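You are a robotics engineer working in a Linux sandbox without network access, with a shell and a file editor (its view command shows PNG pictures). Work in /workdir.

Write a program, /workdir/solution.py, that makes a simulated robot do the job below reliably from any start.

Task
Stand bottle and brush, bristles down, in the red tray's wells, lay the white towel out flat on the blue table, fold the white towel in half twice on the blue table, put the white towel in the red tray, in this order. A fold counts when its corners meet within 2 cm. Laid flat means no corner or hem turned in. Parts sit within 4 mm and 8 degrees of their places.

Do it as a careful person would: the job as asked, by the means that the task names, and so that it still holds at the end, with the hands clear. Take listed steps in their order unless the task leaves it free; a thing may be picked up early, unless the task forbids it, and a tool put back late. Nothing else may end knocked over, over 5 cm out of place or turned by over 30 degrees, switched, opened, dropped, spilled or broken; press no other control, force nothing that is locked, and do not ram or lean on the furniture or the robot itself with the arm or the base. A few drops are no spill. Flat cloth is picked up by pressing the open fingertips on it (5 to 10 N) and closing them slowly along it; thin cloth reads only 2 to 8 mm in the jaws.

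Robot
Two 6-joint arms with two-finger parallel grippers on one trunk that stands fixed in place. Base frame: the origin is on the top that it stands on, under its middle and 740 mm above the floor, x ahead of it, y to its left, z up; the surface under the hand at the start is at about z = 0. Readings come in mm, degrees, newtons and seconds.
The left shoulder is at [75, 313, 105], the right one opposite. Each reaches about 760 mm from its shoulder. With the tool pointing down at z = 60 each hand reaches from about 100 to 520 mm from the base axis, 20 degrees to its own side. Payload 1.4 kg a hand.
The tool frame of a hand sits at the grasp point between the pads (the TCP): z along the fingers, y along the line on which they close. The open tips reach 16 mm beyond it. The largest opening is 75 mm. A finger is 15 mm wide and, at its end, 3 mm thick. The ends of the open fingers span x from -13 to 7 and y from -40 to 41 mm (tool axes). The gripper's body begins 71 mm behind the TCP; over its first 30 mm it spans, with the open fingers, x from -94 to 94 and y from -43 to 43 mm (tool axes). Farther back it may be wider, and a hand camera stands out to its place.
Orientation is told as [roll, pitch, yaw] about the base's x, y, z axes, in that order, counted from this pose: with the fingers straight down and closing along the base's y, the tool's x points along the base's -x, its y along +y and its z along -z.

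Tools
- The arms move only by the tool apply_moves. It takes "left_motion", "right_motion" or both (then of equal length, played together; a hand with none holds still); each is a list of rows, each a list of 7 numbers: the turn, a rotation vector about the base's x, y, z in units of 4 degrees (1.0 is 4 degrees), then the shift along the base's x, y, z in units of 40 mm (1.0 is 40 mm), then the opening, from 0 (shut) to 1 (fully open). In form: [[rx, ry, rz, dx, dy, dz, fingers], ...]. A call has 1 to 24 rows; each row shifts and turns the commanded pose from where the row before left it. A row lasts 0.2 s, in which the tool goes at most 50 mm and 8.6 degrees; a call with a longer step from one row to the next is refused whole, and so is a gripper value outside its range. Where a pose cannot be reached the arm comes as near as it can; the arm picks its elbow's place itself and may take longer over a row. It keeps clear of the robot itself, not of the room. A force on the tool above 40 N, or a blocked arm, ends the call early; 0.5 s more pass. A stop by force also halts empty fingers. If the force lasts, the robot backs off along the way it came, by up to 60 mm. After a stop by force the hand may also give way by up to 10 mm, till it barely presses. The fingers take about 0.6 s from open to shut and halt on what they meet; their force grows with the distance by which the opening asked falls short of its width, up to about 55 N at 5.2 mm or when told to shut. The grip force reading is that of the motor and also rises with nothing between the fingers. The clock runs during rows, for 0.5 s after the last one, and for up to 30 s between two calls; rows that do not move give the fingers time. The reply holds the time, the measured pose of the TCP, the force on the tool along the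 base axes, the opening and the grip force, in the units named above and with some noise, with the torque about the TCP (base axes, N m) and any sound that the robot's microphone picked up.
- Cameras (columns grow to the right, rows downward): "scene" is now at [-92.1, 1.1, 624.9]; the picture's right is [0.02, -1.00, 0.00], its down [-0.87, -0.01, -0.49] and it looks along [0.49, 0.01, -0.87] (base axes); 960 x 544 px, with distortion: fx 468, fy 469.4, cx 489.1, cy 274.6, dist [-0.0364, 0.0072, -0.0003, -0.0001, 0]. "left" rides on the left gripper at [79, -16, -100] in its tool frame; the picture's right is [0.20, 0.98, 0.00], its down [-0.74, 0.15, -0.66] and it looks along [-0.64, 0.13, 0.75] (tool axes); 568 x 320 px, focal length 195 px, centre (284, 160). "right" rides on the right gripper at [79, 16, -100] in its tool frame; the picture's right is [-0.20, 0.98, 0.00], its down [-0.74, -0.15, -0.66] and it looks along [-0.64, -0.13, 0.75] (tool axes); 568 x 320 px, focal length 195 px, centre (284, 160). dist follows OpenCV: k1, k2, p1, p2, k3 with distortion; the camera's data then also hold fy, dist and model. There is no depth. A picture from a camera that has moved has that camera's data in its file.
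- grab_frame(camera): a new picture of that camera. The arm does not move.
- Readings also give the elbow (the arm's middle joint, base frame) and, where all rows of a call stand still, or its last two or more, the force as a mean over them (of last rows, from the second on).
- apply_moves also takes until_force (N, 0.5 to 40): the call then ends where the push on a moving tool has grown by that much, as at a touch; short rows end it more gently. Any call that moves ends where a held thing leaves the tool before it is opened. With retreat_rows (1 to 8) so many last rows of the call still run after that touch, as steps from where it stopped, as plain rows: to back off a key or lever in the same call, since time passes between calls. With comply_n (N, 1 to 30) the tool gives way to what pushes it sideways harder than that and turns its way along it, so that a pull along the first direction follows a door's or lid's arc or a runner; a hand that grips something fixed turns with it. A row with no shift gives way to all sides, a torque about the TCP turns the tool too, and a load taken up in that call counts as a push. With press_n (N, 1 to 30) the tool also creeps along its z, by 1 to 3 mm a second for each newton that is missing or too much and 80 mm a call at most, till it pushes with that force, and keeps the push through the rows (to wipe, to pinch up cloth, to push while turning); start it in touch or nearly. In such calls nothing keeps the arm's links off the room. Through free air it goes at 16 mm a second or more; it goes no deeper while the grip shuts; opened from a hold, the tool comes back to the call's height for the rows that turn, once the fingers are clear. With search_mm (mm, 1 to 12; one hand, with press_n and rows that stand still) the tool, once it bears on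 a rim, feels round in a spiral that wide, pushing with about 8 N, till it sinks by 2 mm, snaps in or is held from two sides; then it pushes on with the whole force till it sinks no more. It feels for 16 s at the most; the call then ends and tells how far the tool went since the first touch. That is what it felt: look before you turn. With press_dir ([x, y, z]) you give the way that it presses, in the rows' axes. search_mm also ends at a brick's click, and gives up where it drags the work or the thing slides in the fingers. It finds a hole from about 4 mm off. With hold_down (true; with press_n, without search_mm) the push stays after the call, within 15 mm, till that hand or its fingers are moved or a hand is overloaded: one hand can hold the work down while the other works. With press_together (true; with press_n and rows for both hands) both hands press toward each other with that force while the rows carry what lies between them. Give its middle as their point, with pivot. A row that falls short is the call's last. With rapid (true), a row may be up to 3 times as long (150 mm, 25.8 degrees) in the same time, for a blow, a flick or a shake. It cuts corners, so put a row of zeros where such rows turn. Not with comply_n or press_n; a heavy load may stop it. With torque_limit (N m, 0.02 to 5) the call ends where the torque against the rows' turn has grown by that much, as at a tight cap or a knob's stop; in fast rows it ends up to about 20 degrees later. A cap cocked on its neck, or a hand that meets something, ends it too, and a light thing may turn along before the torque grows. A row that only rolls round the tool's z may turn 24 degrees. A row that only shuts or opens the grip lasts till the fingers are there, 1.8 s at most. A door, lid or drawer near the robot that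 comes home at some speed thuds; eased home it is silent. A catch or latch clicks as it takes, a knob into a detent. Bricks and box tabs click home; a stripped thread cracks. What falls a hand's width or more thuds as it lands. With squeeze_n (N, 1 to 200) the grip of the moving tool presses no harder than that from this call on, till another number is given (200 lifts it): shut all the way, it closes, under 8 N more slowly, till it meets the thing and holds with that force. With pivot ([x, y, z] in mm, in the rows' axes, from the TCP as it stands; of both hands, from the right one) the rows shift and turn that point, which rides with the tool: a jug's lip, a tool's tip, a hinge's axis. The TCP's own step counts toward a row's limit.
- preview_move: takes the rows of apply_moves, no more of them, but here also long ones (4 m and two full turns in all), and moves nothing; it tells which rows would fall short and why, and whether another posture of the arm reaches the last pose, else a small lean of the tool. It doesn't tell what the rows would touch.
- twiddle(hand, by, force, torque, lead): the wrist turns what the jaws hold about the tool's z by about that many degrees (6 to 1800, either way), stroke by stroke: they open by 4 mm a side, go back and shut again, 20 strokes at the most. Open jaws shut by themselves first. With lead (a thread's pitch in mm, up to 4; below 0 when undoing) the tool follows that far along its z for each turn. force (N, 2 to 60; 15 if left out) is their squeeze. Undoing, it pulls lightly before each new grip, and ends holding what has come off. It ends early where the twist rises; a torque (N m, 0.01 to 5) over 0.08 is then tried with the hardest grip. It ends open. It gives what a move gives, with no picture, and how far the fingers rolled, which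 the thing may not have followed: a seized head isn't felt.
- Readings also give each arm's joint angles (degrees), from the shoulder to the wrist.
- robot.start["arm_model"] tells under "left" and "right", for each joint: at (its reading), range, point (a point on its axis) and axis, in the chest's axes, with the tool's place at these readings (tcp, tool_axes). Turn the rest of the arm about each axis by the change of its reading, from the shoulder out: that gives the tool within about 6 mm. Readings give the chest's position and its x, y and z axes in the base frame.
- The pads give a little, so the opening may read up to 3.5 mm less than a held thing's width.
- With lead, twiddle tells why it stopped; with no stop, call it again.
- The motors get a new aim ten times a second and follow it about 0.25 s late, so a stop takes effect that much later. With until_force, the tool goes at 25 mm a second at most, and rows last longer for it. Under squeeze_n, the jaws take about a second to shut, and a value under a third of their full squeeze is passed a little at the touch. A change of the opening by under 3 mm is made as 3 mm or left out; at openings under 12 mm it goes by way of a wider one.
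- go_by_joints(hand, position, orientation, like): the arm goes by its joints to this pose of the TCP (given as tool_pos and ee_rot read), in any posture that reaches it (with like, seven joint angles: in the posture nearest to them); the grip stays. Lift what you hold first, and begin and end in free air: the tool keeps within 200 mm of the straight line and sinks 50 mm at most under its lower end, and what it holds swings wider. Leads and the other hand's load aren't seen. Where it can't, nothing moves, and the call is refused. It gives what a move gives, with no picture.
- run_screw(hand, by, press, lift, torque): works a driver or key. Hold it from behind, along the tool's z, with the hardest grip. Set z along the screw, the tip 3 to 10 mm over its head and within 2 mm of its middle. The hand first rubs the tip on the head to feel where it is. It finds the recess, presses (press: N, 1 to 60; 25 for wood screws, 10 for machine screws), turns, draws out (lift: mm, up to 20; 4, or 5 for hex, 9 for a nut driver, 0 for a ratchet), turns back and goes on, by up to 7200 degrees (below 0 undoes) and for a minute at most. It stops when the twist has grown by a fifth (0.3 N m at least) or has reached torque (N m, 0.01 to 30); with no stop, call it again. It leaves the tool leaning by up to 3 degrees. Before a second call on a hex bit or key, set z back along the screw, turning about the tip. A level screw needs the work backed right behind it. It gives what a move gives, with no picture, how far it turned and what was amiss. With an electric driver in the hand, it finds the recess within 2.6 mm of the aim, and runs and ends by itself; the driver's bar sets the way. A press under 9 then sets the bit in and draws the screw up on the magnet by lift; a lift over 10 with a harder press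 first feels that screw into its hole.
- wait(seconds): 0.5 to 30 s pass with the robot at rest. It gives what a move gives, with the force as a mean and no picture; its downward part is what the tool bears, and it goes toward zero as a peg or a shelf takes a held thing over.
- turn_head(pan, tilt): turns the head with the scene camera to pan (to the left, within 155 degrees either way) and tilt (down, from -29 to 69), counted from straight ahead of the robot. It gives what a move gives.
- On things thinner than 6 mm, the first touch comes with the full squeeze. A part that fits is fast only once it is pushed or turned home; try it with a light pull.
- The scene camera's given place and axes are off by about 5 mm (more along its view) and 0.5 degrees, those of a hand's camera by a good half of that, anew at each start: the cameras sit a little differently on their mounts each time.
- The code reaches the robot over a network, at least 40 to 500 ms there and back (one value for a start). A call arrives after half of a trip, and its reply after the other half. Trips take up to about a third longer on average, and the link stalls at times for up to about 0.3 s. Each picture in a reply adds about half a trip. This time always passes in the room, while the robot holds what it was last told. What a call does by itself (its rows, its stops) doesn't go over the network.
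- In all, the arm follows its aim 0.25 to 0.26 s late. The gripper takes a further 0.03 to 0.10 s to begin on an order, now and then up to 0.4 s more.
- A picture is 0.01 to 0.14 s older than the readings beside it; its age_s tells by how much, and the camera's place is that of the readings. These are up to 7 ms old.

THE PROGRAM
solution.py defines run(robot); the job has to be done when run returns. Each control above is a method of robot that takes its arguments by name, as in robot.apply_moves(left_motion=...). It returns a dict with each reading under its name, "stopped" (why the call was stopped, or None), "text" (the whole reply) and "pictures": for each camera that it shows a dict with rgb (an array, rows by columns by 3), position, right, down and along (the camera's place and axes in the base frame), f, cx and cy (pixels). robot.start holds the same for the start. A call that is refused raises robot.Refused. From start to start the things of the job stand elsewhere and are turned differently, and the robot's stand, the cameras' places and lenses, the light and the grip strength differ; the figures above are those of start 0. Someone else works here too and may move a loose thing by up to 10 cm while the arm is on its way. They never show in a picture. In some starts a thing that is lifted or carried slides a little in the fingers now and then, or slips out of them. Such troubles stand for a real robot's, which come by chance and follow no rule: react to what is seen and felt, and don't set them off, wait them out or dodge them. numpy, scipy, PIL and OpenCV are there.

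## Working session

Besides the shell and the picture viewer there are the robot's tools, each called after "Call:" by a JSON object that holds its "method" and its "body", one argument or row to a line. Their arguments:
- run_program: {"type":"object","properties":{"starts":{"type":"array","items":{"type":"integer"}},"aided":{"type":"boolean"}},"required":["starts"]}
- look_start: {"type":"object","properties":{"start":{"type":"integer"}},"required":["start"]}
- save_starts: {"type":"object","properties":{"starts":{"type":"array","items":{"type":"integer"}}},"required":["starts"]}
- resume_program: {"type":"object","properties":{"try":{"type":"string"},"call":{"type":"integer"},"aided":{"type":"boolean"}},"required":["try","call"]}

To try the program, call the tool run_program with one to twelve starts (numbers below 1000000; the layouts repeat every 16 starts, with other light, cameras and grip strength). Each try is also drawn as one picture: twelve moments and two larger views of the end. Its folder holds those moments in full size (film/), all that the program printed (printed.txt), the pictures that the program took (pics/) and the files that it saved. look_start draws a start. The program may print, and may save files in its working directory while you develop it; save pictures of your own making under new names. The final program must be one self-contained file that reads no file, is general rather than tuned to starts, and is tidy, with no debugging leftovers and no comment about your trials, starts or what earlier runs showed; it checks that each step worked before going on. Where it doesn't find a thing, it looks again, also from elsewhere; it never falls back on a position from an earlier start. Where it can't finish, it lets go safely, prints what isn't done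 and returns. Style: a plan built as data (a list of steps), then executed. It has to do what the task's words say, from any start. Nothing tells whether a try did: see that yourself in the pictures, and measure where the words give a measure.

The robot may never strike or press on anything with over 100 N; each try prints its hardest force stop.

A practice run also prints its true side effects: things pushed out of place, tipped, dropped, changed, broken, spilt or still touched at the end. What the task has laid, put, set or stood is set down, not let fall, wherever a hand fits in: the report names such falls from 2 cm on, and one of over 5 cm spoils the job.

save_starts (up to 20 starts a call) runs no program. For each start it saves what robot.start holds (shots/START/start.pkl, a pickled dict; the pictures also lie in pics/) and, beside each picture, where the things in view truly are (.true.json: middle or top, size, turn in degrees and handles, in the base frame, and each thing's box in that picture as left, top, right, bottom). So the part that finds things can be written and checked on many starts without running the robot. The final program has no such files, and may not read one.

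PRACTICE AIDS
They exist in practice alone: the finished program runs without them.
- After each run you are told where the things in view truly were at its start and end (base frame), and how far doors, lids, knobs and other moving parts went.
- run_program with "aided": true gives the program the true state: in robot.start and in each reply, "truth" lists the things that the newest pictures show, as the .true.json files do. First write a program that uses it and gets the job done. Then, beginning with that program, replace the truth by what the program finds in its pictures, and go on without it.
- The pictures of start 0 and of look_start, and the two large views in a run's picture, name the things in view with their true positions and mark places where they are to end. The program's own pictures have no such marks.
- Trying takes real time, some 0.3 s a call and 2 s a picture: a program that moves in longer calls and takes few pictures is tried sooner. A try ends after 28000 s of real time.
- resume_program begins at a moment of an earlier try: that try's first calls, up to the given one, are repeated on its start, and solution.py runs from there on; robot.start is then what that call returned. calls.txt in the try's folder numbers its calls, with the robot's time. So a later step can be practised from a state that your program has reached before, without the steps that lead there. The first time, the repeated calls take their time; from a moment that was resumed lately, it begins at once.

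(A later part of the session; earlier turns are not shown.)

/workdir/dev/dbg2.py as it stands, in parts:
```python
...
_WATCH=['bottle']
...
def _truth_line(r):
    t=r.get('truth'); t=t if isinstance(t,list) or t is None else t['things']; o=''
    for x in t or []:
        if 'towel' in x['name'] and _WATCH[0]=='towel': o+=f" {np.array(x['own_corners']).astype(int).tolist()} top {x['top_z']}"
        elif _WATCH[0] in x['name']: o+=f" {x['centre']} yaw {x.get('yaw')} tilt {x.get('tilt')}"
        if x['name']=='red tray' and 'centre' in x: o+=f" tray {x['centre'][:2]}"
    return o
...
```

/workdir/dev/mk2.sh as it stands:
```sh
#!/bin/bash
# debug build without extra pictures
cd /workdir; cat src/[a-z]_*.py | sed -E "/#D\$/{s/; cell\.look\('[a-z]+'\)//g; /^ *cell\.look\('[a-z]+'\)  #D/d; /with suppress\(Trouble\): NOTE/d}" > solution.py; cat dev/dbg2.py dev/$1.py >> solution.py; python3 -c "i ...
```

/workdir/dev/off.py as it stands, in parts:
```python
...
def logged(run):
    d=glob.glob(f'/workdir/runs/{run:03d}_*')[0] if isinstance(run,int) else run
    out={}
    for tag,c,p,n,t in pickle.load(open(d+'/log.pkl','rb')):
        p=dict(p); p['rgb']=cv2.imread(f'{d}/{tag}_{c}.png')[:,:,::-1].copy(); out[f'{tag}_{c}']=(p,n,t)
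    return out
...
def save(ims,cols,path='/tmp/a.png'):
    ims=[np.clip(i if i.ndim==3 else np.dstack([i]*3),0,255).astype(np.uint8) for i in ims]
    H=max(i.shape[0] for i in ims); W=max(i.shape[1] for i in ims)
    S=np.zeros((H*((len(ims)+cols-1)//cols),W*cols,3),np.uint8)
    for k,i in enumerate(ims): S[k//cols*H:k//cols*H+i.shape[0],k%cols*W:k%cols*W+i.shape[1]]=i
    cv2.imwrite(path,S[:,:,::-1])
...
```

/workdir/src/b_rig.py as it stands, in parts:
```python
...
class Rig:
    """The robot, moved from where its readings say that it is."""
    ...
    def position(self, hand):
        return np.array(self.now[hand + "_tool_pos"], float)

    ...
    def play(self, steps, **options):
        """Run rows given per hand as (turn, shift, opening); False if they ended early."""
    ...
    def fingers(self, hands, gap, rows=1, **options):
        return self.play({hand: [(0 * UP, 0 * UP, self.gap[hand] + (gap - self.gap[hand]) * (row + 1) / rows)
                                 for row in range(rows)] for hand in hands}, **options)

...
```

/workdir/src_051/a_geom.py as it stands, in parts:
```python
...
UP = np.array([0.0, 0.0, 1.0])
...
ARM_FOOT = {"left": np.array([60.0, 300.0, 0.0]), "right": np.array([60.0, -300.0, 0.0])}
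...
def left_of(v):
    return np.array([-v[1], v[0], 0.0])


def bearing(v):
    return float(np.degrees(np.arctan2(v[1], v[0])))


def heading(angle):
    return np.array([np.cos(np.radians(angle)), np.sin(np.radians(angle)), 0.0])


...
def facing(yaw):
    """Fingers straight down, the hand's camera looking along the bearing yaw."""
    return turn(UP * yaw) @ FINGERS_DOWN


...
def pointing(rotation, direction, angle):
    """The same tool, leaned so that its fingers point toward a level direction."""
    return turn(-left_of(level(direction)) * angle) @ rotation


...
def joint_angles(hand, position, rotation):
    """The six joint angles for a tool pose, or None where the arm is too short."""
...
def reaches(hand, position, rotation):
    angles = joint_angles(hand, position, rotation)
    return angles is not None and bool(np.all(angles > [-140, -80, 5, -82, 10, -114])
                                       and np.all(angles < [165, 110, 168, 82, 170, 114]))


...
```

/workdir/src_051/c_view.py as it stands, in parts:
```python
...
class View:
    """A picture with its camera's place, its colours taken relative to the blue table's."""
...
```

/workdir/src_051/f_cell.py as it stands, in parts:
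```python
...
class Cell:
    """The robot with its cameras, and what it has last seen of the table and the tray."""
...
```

```bash
cd /workdir && for d in 055 056 057; do echo == $d; cut -c1-200 runs/${d}_*/notes.txt; done
```

```text
== 055
  41.7 STEP <lambda>
  49.0 look 000 scene  [235.0, 315.0, 78.0] yaw -123.0 tilt 24
  49.0 find bottle None (0.71, array([221. , 333.4,  16.8]), array([ 28.1, -31.6,  90.6]))
  57.5 look 001 left  [235.0, 315.0, 78.0] yaw -123.0 tilt 24
  57.5 find bottle None (0.6, array([264.7, 307.7,  11.1]), array([-51. ,  13.8,  84.9]))
  62.3 look 002 left  [235.0, 315.0, 78.0] yaw -123.0 tilt 24
  62.3 find bottle 0.48 (0.52, array([234. , 329.4,  15.5]), array([ -4.3, -21.2,  97.6]))
  67.7 look 003 left  [235.0, 315.0, 78.0] yaw -123.0 tilt 24
  67.7 find bottle None (0.62, array([210.9, 341.5,  19.4]), array([ 30.3, -36.2,  88.2]))
  73.8 look 004 left  [235.0, 315.0, 78.0] yaw -123.0 tilt 24
  73.8 find bottle 0.52 (0.63, array([217.6, 339.3,  13.2]), array([ 22.6, -29.2,  92.9]))
  73.8 straddle [ 29.3 -32.6 106.6] 0.25
  78.0 look 005 left  [235.0, 315.0, 78.0] yaw -123.0 tilt 24
  78.0 straddle [-6.3  0.1 -0.7] 0.08
  81.1 look 006 left  [235.0, 315.0, 78.0] yaw -123.0 tilt 24
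  81.1 straddle [-1.4  0.2  0.1] -0.0
  81.1 quarter [2.29]
  87.2 swung L [206.6, 338.8, 165.8] [3.1, -21.9, -41.4] F[0.3, -1.9, -1.4] o21.1 g0.1 
  87.7 CUT L [206.6, 338.6, 166.7] [3.1, -21.9, -41.4] F[-0.3, -0.3, -1.9] o0.0 g42.8 stopped in row 1 (left hand): the held thing left the tool; 
  87.7 trouble L [206.6, 338.6, 166.7] [3.1, -21.9, -41.4] F[-0.3, -0.3, -1.9] o0.0 g42.8 R [30.3, -755.6, 193.2] [0.0, -25.1, -93.8] F[-0.2, 0.4, -0.2] o75.1 g0.0 stopped in row 1 (left hand): the he
  91.9 CHECK stand the bottle in its well
  98.6 look 007 scene  [232.0, 201.0, 23.0] yaw 82.0 tilt 90
  98.6 in well bottle [ 0.  -0.6 -0.2] 0.08
  98.6 STEP <lambda>
  98.6 look 008 scene  [232.0, 201.0, 23.0] yaw 82.0 tilt 90
  98.6 find bottle None (0.82, array([177.7, 207.4,  15.5]), array([ 99.4, -10.9,  -0.3]))
 105.5 look 009 left  [232.0, 201.0, 23.0] yaw 82.0 tilt 90
 105.5 find bottle None (0.89, array([170.5, 225.9,  20.6]), array([ 98.7, -16. ,  -1.4]))
 105.5 straddle [  7.6  11.4 112.5] -0.06
 110.1 look 010 left  [232.0, 201.0, 23.0] yaw 82.0 tilt 90
 110.1 straddle [-4.1 -4.2 -0.7] 0.02
 113.9 look 011 left  [232.0, 201.0, 23.0] yaw 82.0 tilt 90
 113.9 straddle [ 0.3 -0.4 -0.7] -0.0
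 113.9 quarter [2.69]
 124.3 swung L [164.1, 218.8, 179.5] [-1.9, -22.6, -7.5] F[1.3, -0.1, -1.7] o21.6 g3.5 
 125.8 look 012 left  [142.0, 206.0, 143.0] yaw 162.0 tilt 18
 125.8 hangs [131.2 222.8  78.1] [33.3 -2.3 94.2]
 131.8 look 013 left  [211.0, 336.0, 119.0] yaw 146.0 tilt 15
 131.8 tray fit 0.59 11.3
 131.8 seat bottle 0 False 59.4 [ 22.9 -12.6 -25.8] [ -6. -13.   0.] 0.0
 134.0 look 014 left  [218.0, 334.0, 98.0] yaw 147.0 tilt 2
 134.0 tray fit 0.5 7.8
 134.0 seat bottle 0 False 37.2 [ 3.6 -4.6 -3.6] [-1.3  0.2  0. ] 0.0
 138.3 look 015 left  [223.0, 329.0, 94.0] yaw 146.0 tilt 2
 138.3 tray fit 0.51 6.7
 138.3 seat bottle 0 False 34.6 [-1.9  0.8 -1. ] [-1.1  2.   0. ] 0.0
 149.5 sunk 27.299999999999997
 149.5 tray shift [ 0.9 -6.   0. ]
 152.4 CHECK stand the bottle in its well
 157.5 look 016 scene  [220.0, 331.0, 66.0] yaw 146.0 tilt 0
 157.5 in well bottle [-0.4  0.8 -0. ] 0.62
 157.5 STEP end
== 056
  31.2 STEP <lambda>
  35.1 look 000 scene  [335.0, 343.0, 35.0] yaw -108.0 tilt 74
  35.1 find bottle None (0.65, array([375.1, 353.8,  19.7]), array([-92.1, -23.2,  31.4]))
  42.2 look 001 left  [335.0, 343.0, 35.0] yaw -108.0 tilt 74
  42.2 find bottle None (0.58, array([413.2, 353. ,  12. ]), array([-99.7,  -3.4,   7.2]))
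  44.7 look 002 left  [335.0, 343.0, 35.0] yaw -108.0 tilt 74
  44.7 find bottle None (0.57, array([408. , 355.3,  12.9]), array([-99.2,  -8.3,   9.8]))
  44.7 straddle [  5.8  -1.2 116.3] -0.04
  50.0 look 003 left  [351.0, 348.0, 29.0] yaw 140.0 tilt 80
  50.0 straddle [-9.7  1.6 -6. ] 0.08
  54.1 look 004 left  [351.0, 348.0, 29.0] yaw 140.0 tilt 80
  54.1 straddle [ 2.7  1.1 -2.2] 0.07
  58.2 look 005 left  [351.0, 348.0, 29.0] yaw 140.0 tilt 80
  58.2 straddle [ 2.8  0.5 -1.1] -0.01
  60.0 look 006 left  [351.0, 348.0, 29.0] yaw 140.0 tilt 80
  60.0 straddle [ 0.7 -0.7 -2.1] -0.0
  60.0 quarter [2.8]
  68.1 swung L [410.8, 347.5, 173.2] [0.3, -19.3, -3.8] F[-3.0, -0.5, -4.7] o21.4 g5.9 
  69.5 look 007 left  [446.0, 345.0, 141.0] yaw 174.0 tilt 51
  69.5 hangs [500.1 341.5 109.7] [-82.    6.3  56.8]
  69.5 trouble L [411.1, 346.7, 173.3] [0.1, -19.4, -3.8] F[-0.7, -0.6, -0.5] o21.1 g51.9 R [27.9, -756.2, 190.4] [-0.2, -25.1, -93.8] F[0.6, 0.8, -0.4] o74.9 g0.2 
  84.1 CHECK stand the bottle in its well
  88.1 look 008 scene  [447.0, 343.0, 19.0] yaw 88.0 tilt 90
  88.1 in well bottle [-0.7 -2.2 -0.7] 0.16
  88.1 STEP <lambda>
  88.1 look 009 scene  [447.0, 343.0, 19.0] yaw 88.0 tilt 90
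  88.1 find bottle None (0.77, array([498.1, 345.9,  15.2]), array([-100. ,   -1.9,    0.5]))
  93.6 look 010 left  [447.0, 343.0, 19.0] yaw 88.0 tilt 90
  93.6 find bottle 0.46 (0.73, array([515.7, 334.9,  19.1]), array([-99.1,  13.6,  -1.9]))
  93.6 straddle [-19.    3.2 121.1] 0.17
  96.9 look 011 left  [448.0, 344.0, 19.0] yaw 88.0 tilt 90
  96.9 straddle [ 5.1 -3.1 -1.5] 0.01
 101.0 look 012 left  [448.0, 344.0, 19.0] yaw 88.0 tilt 90
 101.0 straddle [ 1.9  0.5 -0.8] -0.01
 101.0 quarter [1.91]
 105.5 CUT L [407.1, 346.7, 39.6] [0.1, -8.2, -8.8] F[-1.4, 0.6, -2.7] o21.8 g6.2 stopped in row 3 (left hand): the held thing left the tool; 
 105.5 swung L [407.1, 346.7, 39.6] [0.1, -8.2, -8.8] F[-1.4, 0.6, -2.7] o21.8 g6.2 stopped in row 3 (left hand): the held thing left the tool; 
 106.9 look 013 left  [448.0, 342.0, 23.0] yaw 117.0 tilt 86
 106.9 trouble L [406.9, 346.4, 38.9] [0.1, -8.1, -8.8] F[0.8, 0.0, 0.1] o21.1 g49.1 R [27.8, -756.5, 190.1] [-0.2, -25.1, -93.8] F[0.0, -2.3, 1.2] o74.9 g0.0 
 112.8 CHECK stand the bottle in its well
 117.2 look 014 scene  [453.0, 343.0, 19.0] yaw 86.0 tilt 90
 117.2 in well bottle [-0.6 -2.1 -0.6] 0.15
 117.2 STEP end
== 057
  33.8 STEP <lambda>
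  40.6 look 000 scene  [492.0, 603.0, 19.0] yaw 88.0 tilt 90
  40.6 find bottle None (0.5, array([541.9, 550.8,  15.3]), array([-83.4,  55.2,  -0. ]))
  47.9 look 001 left  [492.0, 603.0, 19.0] yaw 88.0 tilt 90
  47.9 find bottle None None
  47.9 trouble L [436.0, 617.4, 145.1] [13.9, -12.4, -34.9] F[-6.0, -5.9, -3.9] o46.4 g0.1 R [29.3, -758.0, 191.4] [-0.1, -25.2, -93.7] F[0.3, -1.0, 0.6] o75.1 g0.0 
  50.8 CHECK stand the bottle in its well
  55.8 look 002 scene  [492.0, 603.0, 19.0] yaw 88.0 tilt 90
  55.8 in well bottle [-0.3  1.1  0.3] 0.16
  55.8 STEP <lambda>
  55.8 look 003 scene  [492.0, 603.0, 19.0] yaw 88.0 tilt 90
  55.8 find bottle None (0.49, array([541.9, 550.8,  15.3]), array([-83.6,  54.9,  -0. ]))
  62.3 look 004 left  [492.0, 603.0, 19.0] yaw 88.0 tilt 90
  62.3 find bottle None (0.58, array([541.4, 560. ,  12.5]), array([-85. ,  52.5,   4.6]))
  62.3 straddle [ 13.6 -20.8 125.5] 0.01
  67.8 look 005 left  [492.0, 603.0, 19.0] yaw 88.0 tilt 90
  67.8 straddle [ 2.9  8.3 -2.5] -0.03
  72.0 look 006 left  [493.0, 605.0, 19.0] yaw 58.0 tilt 90
  72.0 straddle [-0.1  4.5 -1.5] -0.0
  73.8 look 007 left  [493.0, 605.0, 19.0] yaw 58.0 tilt 90
  73.8 straddle [ 0.1 -0.  -0.8] 0.0
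  73.8 quarter [2.3]
  82.4 swung L [542.6, 569.2, 150.3] [23.1, -29.4, -40.9] F[6.8, 4.4, 3.4] o21.6 g5.9 
  83.8 look 008 left  [577.0, 568.0, 125.0] yaw -14.0 tilt 47
  83.8 trouble L [542.9, 568.9, 150.1] [23.0, -29.4, -40.7] F[3.3, 2.8, 0.1] o21.1 g49.5 R [29.2, -758.0, 191.4] [-0.1, -25.2, -93.7] F[-0.3, 0.4, -0.9] o75.1 g0.0 
 100.7 CHECK stand the bottle in its well
 106.1 look 009 scene  [830.0, 634.0, -721.0] yaw 52.0 tilt 90
 106.1 in well bottle [-0.2  1.1  0.3] 0.19
 106.1 STEP end
```

```bash
cd /workdir && for x in "048_start113 104" "047_start111 195" "048_start121 82" "048_start126 39"; do set -- $x; echo == $1; awk -v t=$2 '$2>=t && $2<=t+16' runs/$1/calls.txt | tr '\n' ';' | cut -c1-420; echo; done; bash dev/mk2.sh p13
```

```text
== 048_start113
76 104.7 s apply_moves;77 109.3 s apply_moves;78 110.9 s apply_moves;79 112.5 s apply_moves;80 113.9 s apply_moves;81 115.5 s apply_moves;

== 047_start111
142 195.6 s apply_moves;143 197.6 s apply_moves;144 198.9 s apply_moves;145 200.4 s apply_moves;146 201.8 s apply_moves;147 203.3 s apply_moves;148 206.5 s apply_moves;149 206.7 s grab_frame;150 207.3 s grab_frame;151 209.7 s turn_head;152 209.9 s grab_frame;

== 048_start121
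63 82.4 s apply_moves;64 83.9 s apply_moves;65 85.4 s apply_moves;66 86.8 s apply_moves;67 88.3 s apply_moves;68 93.8 s apply_moves;69 95.1 s apply_moves;70 95.2 s grab_frame;71 95.6 s grab_frame;72 97.6 s turn_head;73 97.8 s grab_frame;

== 048_start126
28 39.4 s apply_moves;29 43.1 s apply_moves;30 49.4 s apply_moves;31 51.0 s apply_moves;32 52.4 s apply_moves;33 54.1 s apply_moves;

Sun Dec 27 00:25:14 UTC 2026
```

Call:
{"method": "resume_program", "body": {
  "try": "048_start113",
  "call": 81,
  "aided": true
}}

```text
start 113: the program ran to its end; ended at 158 s after 18 calls; force stops 0; side effects: none; picture: runs/058_start113/film.png
truly, at the start (base frame, mm): green spotter bottle middle [452.0, 267.0, 62.0], turned 42.0 degrees; tamping brush middle [479.0, 104.0, 53.0], turned 165.0 degrees; white towel middle [327.0, -183.0, 9.0], its own corners [[318.0, -276.0, 9.0], [557.0, -104.0, 18.0], [245.0, -23.0, 3.0], [141.0, -293.0, 3.0]], 67% lying open; blue table top [265.0, 10.0, 0.0], turned -90.0 degrees; red tray top [265.0, 168.0, 4.0], turned 90.0 degrees; red tray middle [265.0, 200.0, 18.0], turned 90.0 degrees; red carpet disc middle [291.0, -570.0, 24.0], turned 90.0 degrees; blue carpet disc middle [237.0, -570.0, 24.0], turned 90.0 degrees; disc stand middle [210.0, -570.0, 9.0], turned 90.0 degrees; green carpet disc middle [183.0, -570.0, 24.0], turned 90.0 degrees; clear press plate middle [255.0, 830.0, 20.0], turned 90.0 degrees; clear press plate middle [165.0, 830.0, 20.0], turned 90.0 degrees; plate board middle [165.0, 830.0, 9.0], turned 90.0 degrees; collecting vial middle [300.0, -665.0, 28.0], turned 90.0 degrees; yellow carpet disc middle [129.0, -570.0, 24.0], turned 90.0 degrees; collecting vial middle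 [248.0, -665.0, 28.0], turned 90.0 degrees
truly, at the end (base frame, mm): green spotter bottle middle [219.0, 331.0, 66.0], turned 3.0 degrees; tamping brush middle [462.0, 105.0, 12.0], turned 3.0 degrees; white towel middle [327.0, -183.0, 9.0], its own corners [[318.0, -276.0, 9.0], [557.0, -104.0, 18.0], [245.0, -23.0, 3.0], [141.0, -293.0, 3.0]], 67% lying open; blue table top [265.0, 10.0, 0.0], turned -90.0 degrees; red tray top [265.0, 167.0, 4.0], turned 90.0 degrees; leaflet middle [-109.0, -870.0, 133.0], turned 90.0 degrees; white extractor lid middle [65.0, -745.0, 21.0], turned 90.0 degrees; clear press plate middle [75.0, 830.0, 20.0], turned 90.0 degrees; collecting vial middle [196.0, -665.0, 28.0], turned 90.0 degrees; plate board middle [165.0, 830.0, 9.0], turned 90.0 degrees; residue extractor middle [222.0, -860.0, 46.0], turned 90.0 degrees; collecting vial middle [248.0, -665.0, 28.0], turned 90.0 degrees; green carpet disc middle [183.0, -570.0, 24.0], turned 90.0 degrees; disc stand middle [210.0, -570.0, 9.0], turned 90.0 degrees; blue carpet disc middle [237.0, -570.0, 24.0], turned 90.0 degrees; collecting vial middle [300.0, -665.0, 28.0], turned 90.0 degrees
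stand the brush in its well: the brush is no longer there
stand the brush in its well: the brush is no longer there
Not done: stand the brush in its well
```

Call:
{"method": "resume_program", "body": {
  "try": "047_start111",
  "call": 148,
  "aided": true
}}

```text
start 111: the program ran to its end; ended at 290 s after 42 calls; force stops 0; side effects: none; picture: runs/059_start111/film.png
truly, at the start (base frame, mm): green spotter bottle middle [537.0, 229.0, 62.0], turned -44.0 degrees; tamping brush middle [499.0, 307.0, 53.0], turned 177.0 degrees; white towel middle [246.0, -147.0, 9.0], its own corners [[295.0, -226.0, 9.0], [380.0, 56.0, 18.0], [83.0, -69.0, 3.0], [165.0, -348.0, 3.0]], 67% lying open; blue table top [265.0, 110.0, 0.0], turned -90.0 degrees; red tray top [265.0, 268.0, 4.0], turned 90.0 degrees; red tray middle [265.0, 300.0, 18.0], turned 90.0 degrees; red carpet disc middle [291.0, -470.0, 24.0], turned 90.0 degrees; disc stand middle [210.0, -470.0, 9.0], turned 90.0 degrees; green carpet disc middle [183.0, -470.0, 24.0], turned 90.0 degrees; collecting vial middle [300.0, -565.0, 28.0], turned 90.0 degrees; collecting vial middle [248.0, -565.0, 28.0], turned 90.0 degrees; yellow carpet disc middle [129.0, -470.0, 24.0], turned 90.0 degrees; collecting vial middle [196.0, -565.0, 28.0], turned 90.0 degrees; collecting vial middle [144.0, -565.0, 28.0], turned 90.0 degrees
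truly, at the end (base frame, mm): green spotter bottle middle [222.0, 432.0, 66.0], turned -53.0 degrees; tamping brush middle [294.0, 494.0, 33.0], turned -99.0 degrees; white towel middle [246.0, -147.0, 9.0], its own corners [[295.0, -226.0, 9.0], [380.0, 56.0, 18.0], [83.0, -69.0, 3.0], [165.0, -348.0, 3.0]], 67% lying open; blue table top [265.0, 110.0, 0.0], turned -90.0 degrees; red tray top [265.0, 268.0, 4.0], turned 90.0 degrees; leaflet middle [-109.0, -770.0, 133.0], turned 90.0 degrees; white extractor lid middle [65.0, -645.0, 21.0], turned 90.0 degrees; residue extractor middle [222.0, -760.0, 46.0], turned 90.0 degrees; collecting vial middle [196.0, -565.0, 28.0], turned 90.0 degrees; collecting vial middle [248.0, -565.0, 28.0], turned 90.0 degrees; plate board middle [165.0, 930.0, 9.0], turned 90.0 degrees; green carpet disc middle [183.0, -470.0, 24.0], turned 90.0 degrees; collecting vial middle [300.0, -565.0, 28.0], turned 90.0 degrees; clear press plate middle [255.0, 930.0, 20.0], turned 90.0 degrees; disc stand middle [210.0, -470.0, 9.0], turned 90.0 degrees; blue carpet disc middle [237.0, -470.0, 24.0], turned 90.0 degrees
stand the brush in its well: the brush is not where it should be
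stand the brush in its well: the brush is no longer there
Not done: stand the brush in its well
```

Call:
{"method": "resume_program", "body": {
  "try": "048_start121",
  "call": 69,
  "aided": true
}}

```text
start 121: the program ran to its end; ended at 165 s after 45 calls; force stops 0; side effects: none; picture: runs/060_start121/film.png
truly, at the start (base frame, mm): green spotter bottle middle [423.0, 122.0, 62.0], turned -107.0 degrees; tamping brush middle [537.0, 190.0, 53.0], turned 138.0 degrees; white towel middle [300.0, -242.0, 9.0], its own corners [[330.0, -330.0, 9.0], [477.0, -75.0, 18.0], [160.0, -129.0, 3.0], [175.0, -418.0, 3.0]], 66% lying open; blue table top [265.0, 10.0, 0.0], turned -90.0 degrees; red tray top [265.0, 168.0, 4.0], turned 90.0 degrees; red tray middle [265.0, 200.0, 18.0], turned 90.0 degrees; red carpet disc middle [291.0, -570.0, 24.0], turned 90.0 degrees; blue carpet disc middle [237.0, -570.0, 24.0], turned 90.0 degrees; disc stand middle [210.0, -570.0, 9.0], turned 90.0 degrees; green carpet disc middle [183.0, -570.0, 24.0], turned 90.0 degrees; collecting vial middle [300.0, -665.0, 28.0], turned 90.0 degrees; yellow carpet disc middle [129.0, -570.0, 24.0], turned 90.0 degrees; collecting vial middle [248.0, -665.0, 28.0], turned 90.0 degrees; collecting vial middle [196.0, -665.0, 28.0], turned 90.0 degrees
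truly, at the end (base frame, mm): green spotter bottle middle [221.0, 331.0, 66.0], turned -126.0 degrees; tamping brush middle [283.0, 333.0, 53.0], turned 88.0 degrees; white towel middle [300.0, -242.0, 9.0], its own corners [[330.0, -330.0, 9.0], [477.0, -75.0, 18.0], [160.0, -129.0, 3.0], [175.0, -418.0, 3.0]], 66% lying open; blue table top [265.0, 10.0, 0.0], turned -90.0 degrees; red tray top [265.0, 167.0, 4.0], turned 90.0 degrees; white extractor lid middle [65.0, -745.0, 21.0], turned 90.0 degrees; clear press plate middle [75.0, 830.0, 20.0], turned 90.0 degrees; leaflet middle [-109.0, -870.0, 133.0], turned 90.0 degrees; plate board middle [165.0, 830.0, 9.0], turned 90.0 degrees; residue extractor middle [222.0, -860.0, 46.0], turned 90.0 degrees; collecting vial middle [248.0, -665.0, 28.0], turned 90.0 degrees; green carpet disc middle [183.0, -570.0, 24.0], turned 90.0 degrees; clear press plate middle [255.0, 830.0, 20.0], turned 90.0 degrees; disc stand middle [210.0, -570.0, 9.0], turned 90.0 degrees; blue carpet disc middle [237.0, -570.0, 24.0], turned 90.0 degrees; collecting vial middle [300.0, -665.0, 28.0], turned 90.0 degrees
stand the brush in its well: the brush is no longer there
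stand the brush in its well: the brush is not where it should be
Not done: stand the brush in its well
```

```bash
cd /workdir && for d in 058 059 060; do echo == $d; cut -c1-150 runs/${d}_*/notes.txt; done; python3 - <<'P'
exec(open('/workdir/dev/off.py').read())
ims=[]
for r,ks in ((58,['001_left']),(59,['004_left','005_left']),(60,['001_left'])):
    L=logged(r)
    for k in ks:
        if k in L: ims.append(View(L[k][0]).rgb)
save(ims,2)
P
```

```text
== 058
 115.5 STEP <lambda>
 122.0 look 000 scene  [462.0, 105.0, 12.0] yaw 3.0 tilt 92
 122.0 find brush None (0.46, array([424.6, 115.5,  15.5]), array([100. ,   3. ,  -0.1]))
 130.4 look 001 left  [462.0, 105.0, 12.0] yaw 3.0 tilt 92
 130.4 find brush None None
 130.4 trouble L [491.2, 119.0, 142.7] [-4.7, -18.8, 2.5] F[1.1, -0.1, 1.2] o45.6 g0.1 R [27.8, -759.2, 253.2] [-0.3, -37.0, -93.8] F[-1.1, -4.5, 3.4]
 134.5 CHECK stand the brush in its well
 139.9 look 002 scene  [462.0, 105.0, 12.0] yaw 3.0 tilt 92
 139.9 in well brush [-0.9 -2.  -0.7] 0.15
 139.9 STEP <lambda>
 139.9 look 003 scene  [462.0, 105.0, 12.0] yaw 3.0 tilt 92
 139.9 find brush None (0.46, array([424.4, 115.4,  15.6]), array([100. ,   3. ,  -0.1]))
 147.5 look 004 left  [462.0, 105.0, 12.0] yaw 3.0 tilt 92
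 147.5 find brush None None
 147.5 trouble L [493.3, 118.3, 141.3] [-4.8, -18.5, 2.5] F[-1.7, 0.7, -0.9] o45.6 g0.0 R [27.8, -758.9, 253.3] [-0.3, -37.0, -93.8] F[0.1, -3.4, 2.7]
 151.6 CHECK stand the brush in its well
 157.0 look 005 scene  [462.0, 105.0, 12.0] yaw 3.0 tilt 92
 157.0 in well brush [-1.4 -1.8 -0.8] 0.15
 157.0 STEP end
== 059
 206.5 STEP <lambda>
 206.5 look 000 scene  [303.0, 389.0, 42.0] yaw -29.0 tilt 83
 206.5 find brush None (0.72, array([301.9, 447. ,  16.8]), array([ 34.9, -93.7,   0.1]))
 219.0 look 001 left  [303.0, 389.0, 42.0] yaw -29.0 tilt 83
 219.0 find brush None (0.7, array([285.8, 443.2,  39.6]), array([ 27. , -95.7,  10.9]))
 219.0 straddle [ -3.9 -28.   94.1] -0.08
 228.2 look 002 left  [303.0, 389.0, 42.0] yaw -29.0 tilt 83
 228.2 straddle [0.2 1.6 0.8] -0.0
 233.8 look 003 left  [303.0, 389.0, 42.0] yaw -29.0 tilt 83
 233.8 straddle [-0.2  1.2 -1.2] 0.01
 233.8 quarter [2.14, 2.0]
 242.6 swung L [282.5, 448.9, 180.3] [14.7, -14.4, -78.7] F[-0.4, -0.8, -2.6] o21.0 g3.3 
 244.1 look 004 left  [287.0, 480.0, 152.0] yaw -48.0 tilt 55
 244.1 trouble L [282.7, 448.6, 181.5] [15.0, -14.2, -78.8] F[-0.5, -0.5, -1.4] o20.2 g50.4 R [28.0, -760.0, 254.9] [0.2, -36.3, -93.9] F[0.0, 0.3, -1
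 267.8 CHECK stand the brush in its well
 274.9 look 005 scene  [294.0, 494.0, 33.0] yaw -99.0 tilt 66
 274.9 in well brush [0.6 0.4 0.3] 0.09
 274.9 STEP <lambda>
 274.9 look 006 scene  [294.0, 494.0, 33.0] yaw -99.0 tilt 66
 274.9 find brush None (0.66, array([298.1, 525.8,  17.7]), array([-15. , -90.3,  40.3]))
 282.3 look 007 left  [294.0, 494.0, 33.0] yaw -99.0 tilt 66
 282.3 find brush None None
 282.3 trouble L [286.1, 423.1, 179.7] [-2.3, -9.1, 81.2] F[0.7, 2.1, 2.2] o46.2 g0.1 R [27.8, -760.0, 257.2] [0.2, -36.8, -93.9] F[0.3, -1.4, 0.3] o5
 282.3 CHECK stand the brush in its well
 289.2 look 008 scene  [294.0, 494.0, 33.0] yaw -99.0 tilt 66
 289.2 in well brush [0.4 0.5 0.3] 0.09
 289.2 STEP end
== 060
  95.1 STEP <lambda>
  95.1 look 000 scene  [283.0, 333.0, 53.0] yaw 88.0 tilt 49
  95.1 find brush None (0.5, array([310.9, 329.9,  28.4]), array([-70.8, -10.7,  69.8]))
 104.5 look 001 left  [283.0, 333.0, 53.0] yaw 88.0 tilt 49
 104.5 find brush 0.5 None
 109.8 look 002 left  [283.0, 333.0, 53.0] yaw 88.0 tilt 49
 109.8 find brush None None
 109.8 trouble L [435.5, -60.3, 162.5] [-0.4, -40.1, -42.9] F[3.2, -3.1, 2.3] o75.1 g0.0 R [30.1, -754.9, 258.3] [0.1, -36.9, -93.8] F[0.1, -3.7, 3.7]
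 113.1 CHECK stand the brush in its well
 120.1 look 003 scene  [283.0, 333.0, 53.0] yaw 88.0 tilt 49
 120.1 in well brush [-1.8 -2.5 -1.1] 0.26
 120.1 STEP <lambda>
 120.1 look 004 scene  [283.0, 333.0, 53.0] yaw 88.0 tilt 49
 120.1 find brush None (0.5, array([239.2, 368.3,  16.1]), array([ 95.7, -29.1,   0.1]))
 129.2 look 005 left  [283.0, 333.0, 53.0] yaw 88.0 tilt 49
 129.2 find brush None (0.74, array([312.2, 329.1,  17.2]), array([-67.8,   6.5,  73.2]))
 135.3 look 006 left  [283.0, 333.0, 53.0] yaw 88.0 tilt 49
 135.3 find brush None (0.56, array([302.2, 331.9,  15.9]), array([-65.4,  -0.6,  75.6]))
 135.3 straddle [ 35.9 -12.9 111.6] -0.02
 144.5 look 007 left  [283.0, 333.0, 53.0] yaw 88.0 tilt 49
 144.5 straddle [ 1.7 -2.1  0.2] -0.07
 147.5 look 008 left  [283.0, 333.0, 53.0] yaw 88.0 tilt 49
 147.5 straddle [ 0.6  2.9 -0.6] -0.14
 148.7 CUT L [235.3, 328.6, 93.3] [7.3, -19.7, -3.8] F[0.1, 0.1, 1.1] o46.1 g0.1  row 1 (row 1: the arm would meet the robot's body; short by 2.0 mm a
 150.4 look 009 left  [283.0, 333.0, 53.0] yaw 88.0 tilt 49
 150.4 straddle [-0.2  0.1 -0.9] -0.12
 155.1 look 010 left  [283.0, 333.0, 53.0] yaw 88.0 tilt 49
 155.1 straddle [-11.1   2.1  17.2] -0.05
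 157.4 look 011 left  [283.0, 333.0, 53.0] yaw 88.0 tilt 49
 157.4 trouble L [251.4, 337.4, 82.8] [11.4, -21.3, 4.1] F[0.1, 0.3, 1.6] o46.1 g0.2 R [30.0, -754.3, 258.9] [0.1, -37.0, -93.8] F[0.1, -1.2, 0.6] o50
 160.3 CHECK stand the brush in its well
 164.5 look 012 scene  [283.0, 333.0, 53.0] yaw 88.0 tilt 49
 164.5 in well brush [-1.9 -2.4 -1.1] 0.26
 164.5 STEP end
```

View /tmp/a.png

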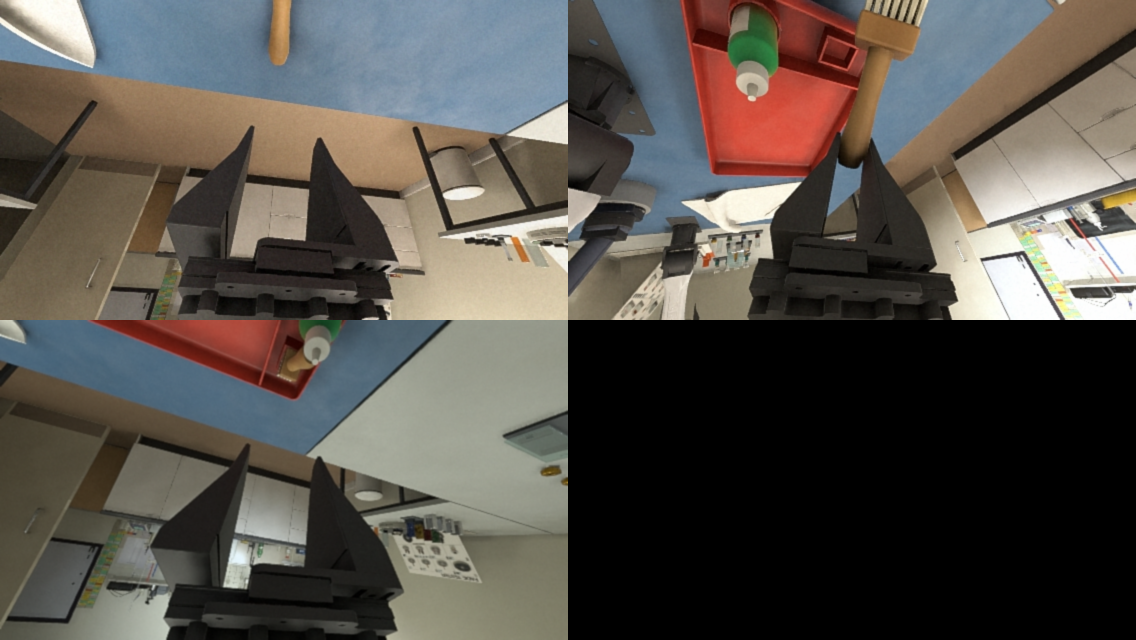

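```bash
cd /workdir && sed -n 14,24p runs/055_*/trace.txt | cut -c1-200; echo; grep -n "squeeze_n': 3" -A5 runs/059_*/trace.txt runs/056_*/trace.txt -h | cut -c1-200; grep -n "apply_moves" runs/059_*/calls.txt | awk '$2>232 && $2<246'
```

```text
  88.8 L [206.7, 338.5, 166.6] [3.1, -21.9, -41.4] o0.0 rows 2   [232.0, 201.0, 23.0] yaw 82.0 tilt 90 tray [265.0, 200.0]
  90.3 L [206.7, 338.4, 166.6] [3.1, -21.9, -41.5] o50.0 rows 2 {'squeeze_n': 200}  [232.0, 201.0, 23.0] yaw 82.0 tilt 90 tray [265.0, 200.0]
  91.9 L [207.6, 340.6, 233.8] [22.3, -31.5, -49.8] o50.0 rows 4   [232.0, 201.0, 23.0] yaw 82.0 tilt 90 tray [265.0, 200.0]
  98.6 L [47.6, 646.0, 193.5] [0.7, -13.8, 90.7] o50.0 rows 27   [232.0, 201.0, 23.0] yaw 82.0 tilt 90
 105.5 L [262.8, 200.2, 138.8] [-0.6, -7.2, -5.4] o46.1 rows 19   [232.0, 201.0, 23.0] yaw 82.0 tilt 90 tray [265.0, 200.0]
 109.2 L [270.5, 207.4, 28.9] [-0.4, -8.3, -8.7] o46.1 rows 6   [232.0, 201.0, 23.0] yaw 82.0 tilt 90 tray [265.0, 200.0]
 110.1 L [269.8, 209.7, 25.3] [-0.3, -8.1, -8.7] o46.1 rows 1   [232.0, 201.0, 23.0] yaw 82.0 tilt 90 tray [265.0, 200.0]
 111.3 L [268.0, 208.8, 22.4] [-0.2, -7.3, -7.9] o46.1 rows 1   [232.0, 201.0, 23.0] yaw 82.0 tilt 90 tray [265.0, 200.0]
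 112.2 L [274.7, 203.9, 26.2] [-0.4, -7.8, -7.8] o46.1 rows 1   [232.0, 201.0, 23.0] yaw 82.0 tilt 90 tray [265.0, 200.0]
 113.1 L [273.9, 204.4, 26.2] [-0.3, -7.5, -7.8] o46.1 rows 1   [232.0, 201.0, 23.0] yaw 82.0 tilt 90 tray [265.0, 200.0]
 113.9 L [273.6, 204.4, 26.1] [-0.3, -7.5, -7.8] o46.1 rows 1   [232.0, 201.0, 23.0] yaw 82.0 tilt 90 tray [265.0, 200.0]

12: 237.6 L [309.4, 351.9, 53.8] [-0.4, -8.3, -74.7] o21.0 rows 8 {'squeeze_n': 3}  [302.0, 389.0, 42.0] yaw -28.0 tilt 84 tray [266.0, 301.0]
13- 242.6 L [282.5, 448.9, 180.3] [14.7, -14.4, -78.7] o21.0 rows 21   [287.0, 480.0, 150.0] yaw -49.0 tilt 55 tray [266.0, 301.0]
14- 244.1 L [282.7, 448.6, 181.5] [15.0, -14.2, -78.8] o20.2 rows 4 {'squeeze_n': 200}  [287.0, 480.0, 152.0] yaw -48.0 tilt 55 tray [266.0, 301.0]
15- 245.8 L [282.7, 448.6, 181.6] [15.0, -14.2, -78.8] o20.2 rows 2   [287.0, 480.0, 152.0] yaw -48.0 tilt 55 tray [266.0, 301.0]
16- 248.1 L [282.0, 448.3, 160.8] [15.1, -14.2, -78.9] o20.2 rows 8 {'press_n': 4, 'press_dir': [0, 0, -1]}  [287.0, 480.0, 131.0] yaw -48.0 tilt 56 tray [266.0, 301.0]
17- 250.4 L [282.4, 449.2, 136.9] [15.2, -14.2, -78.9] o20.2 rows 8 {'press_n': 4, 'press_dir': [0, 0, -1]}  [287.0, 480.0, 107.0] yaw -48.0 tilt 56 tray [266.0, 301.0]
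--
21:  63.1 L [308.1, 351.5, 42.5] [-0.6, -7.7, -3.8] o21.8 rows 8 {'squeeze_n': 3}  [351.0, 349.0, 29.0] yaw 139.0 tilt 80 tray [222.0, 191.0]
22-  68.1 L [410.8, 347.5, 173.2] [0.3, -19.3, -3.8] o21.4 rows 22   [446.0, 346.0, 141.0] yaw 173.0 tilt 51 tray [222.0, 191.0]
23-  69.5 L [411.1, 346.7, 173.3] [0.1, -19.4, -3.8] o21.1 rows 4 {'squeeze_n': 200}  [446.0, 345.0, 141.0] yaw 174.0 tilt 51 tray [222.0, 191.0]
24-  70.7 L [411.1, 346.7, 173.3] [0.1, -19.4, -3.8] o21.1 rows 2   [446.0, 345.0, 141.0] yaw 174.0 tilt 51 tray [222.0, 191.0]
25-  72.9 L [411.8, 346.8, 147.9] [0.0, -18.8, -3.7] o21.1 rows 8 {'press_n': 4, 'press_dir': [0, 0, -1]}  [446.0, 345.0, 115.0] yaw 174.0 tilt 50 tray [222.0, 191.0]
26-  75.0 L [411.5, 346.6, 121.9] [-0.1, -18.4, -3.8] o21.1 rows 8 {'press_n': 4, 'press_dir': [0, 0, -1]}  [446.0, 345.0, 89.0] yaw 174.0 tilt 50 tray [222.0, 191.0]
--
41: 104.1 L [408.7, 346.0, 26.2] [0.5, -8.2, -8.8] o24.6 rows 8 {'squeeze_n': 3}  [448.0, 344.0, 19.0] yaw 87.0 tilt 90 tray [222.0, 191.0]
42- 105.5 L [407.1, 346.7, 39.6] [0.1, -8.2, -8.8] o21.8 rows 25   [448.0, 342.0, 23.0] yaw 117.0 tilt 86 tray [222.0, 191.0]
43- 106.9 L [406.9, 346.4, 38.9] [0.1, -8.1, -8.8] o21.1 rows 4 {'squeeze_n': 200}  [448.0, 342.0, 23.0] yaw 117.0 tilt 86 tray [222.0, 191.0]
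44- 108.1 L [406.9, 346.4, 38.9] [0.1, -8.1, -8.8] o21.1 rows 2   [448.0, 342.0, 23.0] yaw 117.0 tilt 86 tray [222.0, 191.0]
45- 110.3 L [410.6, 347.2, 34.3] [0.4, -9.2, -8.8] o21.1 rows 8 {'press_n': 4, 'press_dir': [0, 0, -1]}  [452.0, 343.0, 21.0] yaw 102.0 tilt 88 tray [222.0, 191.0]
46- 111.5 L [408.7, 346.4, 32.4] [0.4, -8.8, -8.8] o49.5 rows 2 {'squeeze_n': 200}  [453.0, 343.0, 19.0] yaw 86.0 tilt 90 tray [222.0, 191.0]
165:165 232.8 s apply_moves
166:166 233.8 s apply_moves
168:168 237.6 s apply_moves
169:169 242.6 s apply_moves
170:170 244.1 s apply_moves
172:172 245.8 s apply_moves
```

```bash
cd /workdir && grep " 68.1 s" runs/056_*/calls.txt; cat > dev/p14.py <<'P'
_cinit=Cell.__init__
def run(robot):
    rig=Rig(robot); rig.gap['left']=0; _WATCH[0]='brush' if rig.position('left')[1]>400 else 'bottle'
    def tell(tag):
        t=robot.grab_frame(camera='left'); print(tag,rig.now['left_tool_pos'],rig.now['left_ee_rot'],rig.now['left_opening'],rig.now['left_finger_force'],_truth_line(t),(rig.now['stopped'] or '')[:50])
    tell('start')
    rig.fingers(['left'],0,rows=4,squeeze_n=200); tell('firm')
    for s in (3,2,1.5,1):
        rig.fingers(['left'],0,rows=6,squeeze_n=s); tell(s)
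        rig.play({'left':[(0*UP,UP*z,0) for z in (-15,15,-15,15,0)]}); tell('jog')
P
bash dev/mk2.sh p14
```

```text
52 68.1 s apply_moves
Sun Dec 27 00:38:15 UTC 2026
```

Call:
{"method": "resume_program", "body": {
  "try": "059_start111",
  "call": 169,
  "aided": true
}}

```text
start 111: the program ran to its end; ended at 263 s after 19 calls; force stops 0; side effects: kit brush is still touched; picture: runs/061_start111/film.png
truly, at the start (base frame, mm): green spotter bottle middle [537.0, 229.0, 62.0], turned -44.0 degrees; tamping brush middle [499.0, 307.0, 53.0], turned 177.0 degrees; white towel middle [246.0, -147.0, 9.0], its own corners [[295.0, -226.0, 9.0], [380.0, 56.0, 18.0], [83.0, -69.0, 3.0], [165.0, -348.0, 3.0]], 67% lying open; blue table top [265.0, 110.0, 0.0], turned -90.0 degrees; red tray top [265.0, 268.0, 4.0], turned 90.0 degrees; red tray middle [265.0, 300.0, 18.0], turned 90.0 degrees; red carpet disc middle [291.0, -470.0, 24.0], turned 90.0 degrees; disc stand middle [210.0, -470.0, 9.0], turned 90.0 degrees; green carpet disc middle [183.0, -470.0, 24.0], turned 90.0 degrees; collecting vial middle [300.0, -565.0, 28.0], turned 90.0 degrees; collecting vial middle [248.0, -565.0, 28.0], turned 90.0 degrees; yellow carpet disc middle [129.0, -470.0, 24.0], turned 90.0 degrees; collecting vial middle [196.0, -565.0, 28.0], turned 90.0 degrees; collecting vial middle [144.0, -565.0, 28.0], turned 90.0 degrees
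truly, at the end (base frame, mm): green spotter bottle middle [221.0, 433.0, 66.0], turned -52.0 degrees; tamping brush middle [287.0, 481.0, 153.0], turned -48.0 degrees; white towel middle [246.0, -147.0, 9.0], its own corners [[295.0, -226.0, 9.0], [380.0, 56.0, 18.0], [83.0, -69.0, 3.0], [165.0, -348.0, 3.0]], 67% lying open; blue table top [265.0, 110.0, 0.0], turned -90.0 degrees; red tray top [265.0, 268.0, 4.0], turned 90.0 degrees; leaflet middle [-109.0, -770.0, 133.0], turned 90.0 degrees; red tray middle [266.0, 301.0, 18.0], turned 90.0 degrees; white extractor lid middle [65.0, -645.0, 21.0], turned 90.0 degrees; residue extractor middle [222.0, -760.0, 46.0], turned 90.0 degrees; collecting vial middle [144.0, -565.0, 28.0], turned 90.0 degrees; collecting vial middle [196.0, -565.0, 28.0], turned 90.0 degrees; collecting vial middle [248.0, -565.0, 28.0], turned 90.0 degrees; green carpet disc middle [183.0, -470.0, 24.0], turned 90.0 degrees; collecting vial middle [300.0, -565.0, 28.0], turned 90.0 degrees; disc stand middle [210.0, -470.0, 9.0], turned 90.0 degrees; blue carpet disc middle [237.0, -470.0, 24.0], turned 90.0 degrees
start [282.6, 448.9, 180.5] [14.7, -14.4, -78.7] 21.0 3.2  [287.0, 480.0, 150.0] yaw -49.0 tilt 55 tray [266.0, 301.0] 
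firm [282.6, 448.4, 181.5] [15.0, -14.2, -78.8] 20.2 50.1  [287.0, 480.0, 152.0] yaw -48.0 tilt 55 tray [266.0, 301.0] 
3 [282.7, 448.2, 182.8] [15.2, -14.1, -78.9] 21.0 6.8  [287.0, 480.0, 153.0] yaw -48.0 tilt 56 tray [266.0, 301.0] 
jog [282.1, 448.4, 183.2] [15.7, -13.9, -79.0] 21.0 6.8  [287.0, 480.0, 154.0] yaw -47.0 tilt 56 tray [266.0, 301.0] 
2 [282.4, 448.1, 183.3] [15.7, -13.9, -79.1] 21.0 5.8  [287.0, 480.0, 154.0] yaw -47.0 tilt 56 tray [266.0, 301.0] 
jog [281.7, 449.1, 184.0] [15.7, -13.8, -79.1] 21.0 5.5  [287.0, 481.0, 155.0] yaw -48.0 tilt 56 tray [266.0, 301.0] 
1.5 [281.8, 449.2, 184.2] [15.8, -13.8, -79.1] 21.0 5.3  [287.0, 481.0, 155.0] yaw -48.0 tilt 56 tray [266.0, 301.0] 
jog [280.9, 448.0, 182.7] [15.5, -13.9, -79.2] 21.0 5.3  [286.0, 480.0, 153.0] yaw -48.0 tilt 56 tray [266.0, 301.0] 
1 [281.6, 447.8, 184.1] [15.6, -13.9, -79.2] 21.0 4.8  [286.0, 481.0, 155.0] yaw -48.0 tilt 56 tray [266.0, 301.0] 
jog [282.2, 448.8, 182.4] [15.7, -13.9, -79.0] 21.0 5.4  [287.0, 481.0, 153.0] yaw -48.0 tilt 56 tray [266.0, 301.0]
```

```bash
cd /workdir && cat > /tmp/t.py <<'P'
exec(open('/workdir/dev/off.py').read())
for P in ([300,20,180],[320,10,170],[330,0,170]):
  P=np.array(P,float)
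  yawL=bearing(P-ARM_FOOT['left']); 
  for yaw in (yawL,-38):
    h=heading(yaw); f=left_of(h)
    print(P,round(yaw),'left',reaches('left',P,pointing(facing(yaw),h,15)),joint_angles('left',P,pointing(facing(yaw),h,15)))
    for s in (1,-1):
      for roll in (90,-90):
        for lean in (90,75):
          R=pointing(facing(bearing(f)+roll),f,lean)
          print('  ',s,roll,lean,[reaches('right',P+90*(s*np.sin(np.radians(b))*h-np.cos(np.radians(b))*UP),R) for b in (120,90,60,30,10)],joint_angles('right',P+90*s*h,R))
P
python3 /tmp/t.py
```

```text
[300.  20. 180.] -49 left True [49.4 19.3 68.5 77.2 90.  -0. ]
   1 90 90 [True, True, True, False, False] [-51.1  -7.8 159.2 -61.5  79.5  90. ]
   1 90 75 [True, True, True, True, True] [-50.8 -18.4 148.8 -25.2  80.1  87.3]
   1 -90 90 [True, True, True, False, False] [-28.5  -7.4 159.  -61.5 102.1 -90. ]
   1 -90 75 [True, True, True, True, True] [-28.8 -18.  148.5 -25.2 101.4 -86.9]
   -1 90 90 [True, True, True, False, False] [-85.2  10.7 140.  -60.7  45.4  90. ]
   -1 90 75 [True, True, True, True, True] [-84.5   1.7 130.4 -21.8  47.9  76. ]
   -1 -90 90 [True, True, True, False, False] [-71.1  -0.2 152.5 -62.3  59.5 -90. ]
   -1 -90 75 [True, True, True, True, True] [-70.5 -10.4 142.5 -25.   61.3 -98.4]
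[300.  20. 180.] -38 left True [49.4 19.4 68.4 77.5 92.9 11. ]
   1 90 90 [True, True, True, False, False] [-42.9  -5.6 157.5 -61.9  99.1  90. ]
   1 90 75 [True, True, True, True, True] [-43.1 -16.  147.3 -26.1  98.6  92.3]
   1 -90 90 [True, True, True, False, False] [-23.5   1.  151.2 -62.3 118.5 -90. ]
   1 -90 75 [True, True, True, True, True] [-24.1  -8.9 141.5 -25.6 116.9 -82.2]
   -1 90 90 [True, True, True, False, False] [-83.4   2.7 149.5 -62.2  58.6  90. ]
   -1 90 75 [True, True, True, True, True] [-82.8  -7.1 139.8 -25.4  60.4  81.2]
   -1 -90 90 [True, True, True, False, False] [-64.8  -4.9 156.8 -62.   77.2 -90. ]
   -1 -90 75 [True, True, True, True, True] [-64.5 -15.3 146.7 -26.1  77.9 -93.3]
[320.  10. 170.] -48 left True [48.1 24.  64.3 76.7 90.  -0. ]
   1 90 90 [True, True, False, False, False] [-44.8  -3.2 158.9 -65.7  87.1  90. ]
   1 90 75 [True, True, True, True, True] [-44.7 -15.1 149.3 -29.2  87.2  89.3]
   1 -90 90 [True, True, False, False, False] [-23.6  -0.5 156.3 -65.8 108.3 -90. ]
   1 -90 75 [True, True, True, True, True] [-24.  -12.  146.9 -29.1 107.2 -85.2]
   -1 90 90 [True, True, True, False, False] [-81.2  10.5 143.7 -64.2  50.7  90. ]
   -1 90 75 [True, True, True, True, True] [-80.5   0.5 134.8 -26.4  52.9  78.3]
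   -1 -90 90 [True, True, False, False, False] [-65.5   1.4 154.4 -65.8  66.4 -90. ]
   -1 -90 75 [True, True, True, True, True] [-65.   -9.9 145.  -28.9  67.7 -96.3]
[320.  10. 170.] -38 left True [48.1 24.1 64.2 77.  92.6  9.8]
   1 90 90 [True, True, False, False, False] [-38.   -0.8 156.6 -65.8 104.   90. ]
   1 90 75 [True, True, True, True, True] [-38.3 -12.3 147.2 -29.4 103.2  93.6]
   1 -90 90 [True, True, True, False, False] [-20.    6.4 148.8 -65.2 122.  -90. ]
   1 -90 75 [True, True, True, True, True] [-20.6  -4.2 139.8 -28.2 120.2 -81. ]
   -1 90 90 [True, True, True, False, False] [-78.9   3.7 151.9 -65.6  63.1  90. ]
   -1 90 75 [True, True, True, True, True] [-78.3  -7.3 142.8 -28.9  64.6  82.7]
   -1 -90 90 [True, True, False, False, False] [-59.5  -2.  157.7 -65.8  82.5 -90. ]
   -1 -90 75 [True, True, True, True, True] [-59.3 -13.6 148.2 -29.5  82.9 -91.9]
[330.   0. 170.] -48 left True [48.  28.  58.4 78.6 90.  -0. ]
   1 90 90 [True, True, False, False, False] [-41.3  -3.1 158.8 -65.7  90.7  90. ]
   1 90 75 [True, True, True, True, True] [-41.3 -14.9 149.2 -29.2  90.7  90.2]
   1 -90 90 [True, True, False, False, False] [-20.6   0.8 155.  -65.8 111.4 -90. ]
   1 -90 75 [True, True, True, True, True] [-21.  -10.6 145.7 -29.1 110.2 -84.3]
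   -1 90 90 [True, True, True, False, False] [-78.9   9.  145.7 -64.7  53.   90. ]
   -1 90 75 [True, True, True, True, True] [-78.3  -1.3 136.8 -27.1  55.1  79.2]
   -1 -90 90 [True, True, False, False, False] [-62.4   0.4 155.4 -65.8  69.6 -90. ]
   -1 -90 75 [True, True, True, True, True] [-62.  -11.  146.  -29.1  70.7 -95.4]
[330.   0. 170.] -38 left True [48.  28.1 58.3 78.9 92.6  9.7]
   1 90 90 [True, True, False, False, False] [-34.8  -0.3 156.2 -65.8 107.2  90. ]
   1 90 75 [True, True, True, True, True] [-35.2 -11.8 146.7 -29.3 106.3  94.5]
   1 -90 90 [True, True, True, False, False] [-17.5   7.6 147.4 -65.  124.5 -90. ]
   1 -90 75 [True, True, True, True, True] [-18.1  -2.8 138.4 -27.7 122.6 -80.1]
   -1 90 90 [True, True, False, False, False] [-76.3   2.2 153.6 -65.8  65.7  90. ]
   -1 90 75 [True, True, True, True, True] [-75.8  -9.  144.3 -29.   67.1  83.5]
   -1 -90 90 [True, True, False, False, False] [-56.2  -2.7 158.4 -65.7  85.8 -90. ]
   -1 -90 75 [True, True, True, True, True] [-56.1 -14.4 148.8 -29.3  86.1 -91.1]
```

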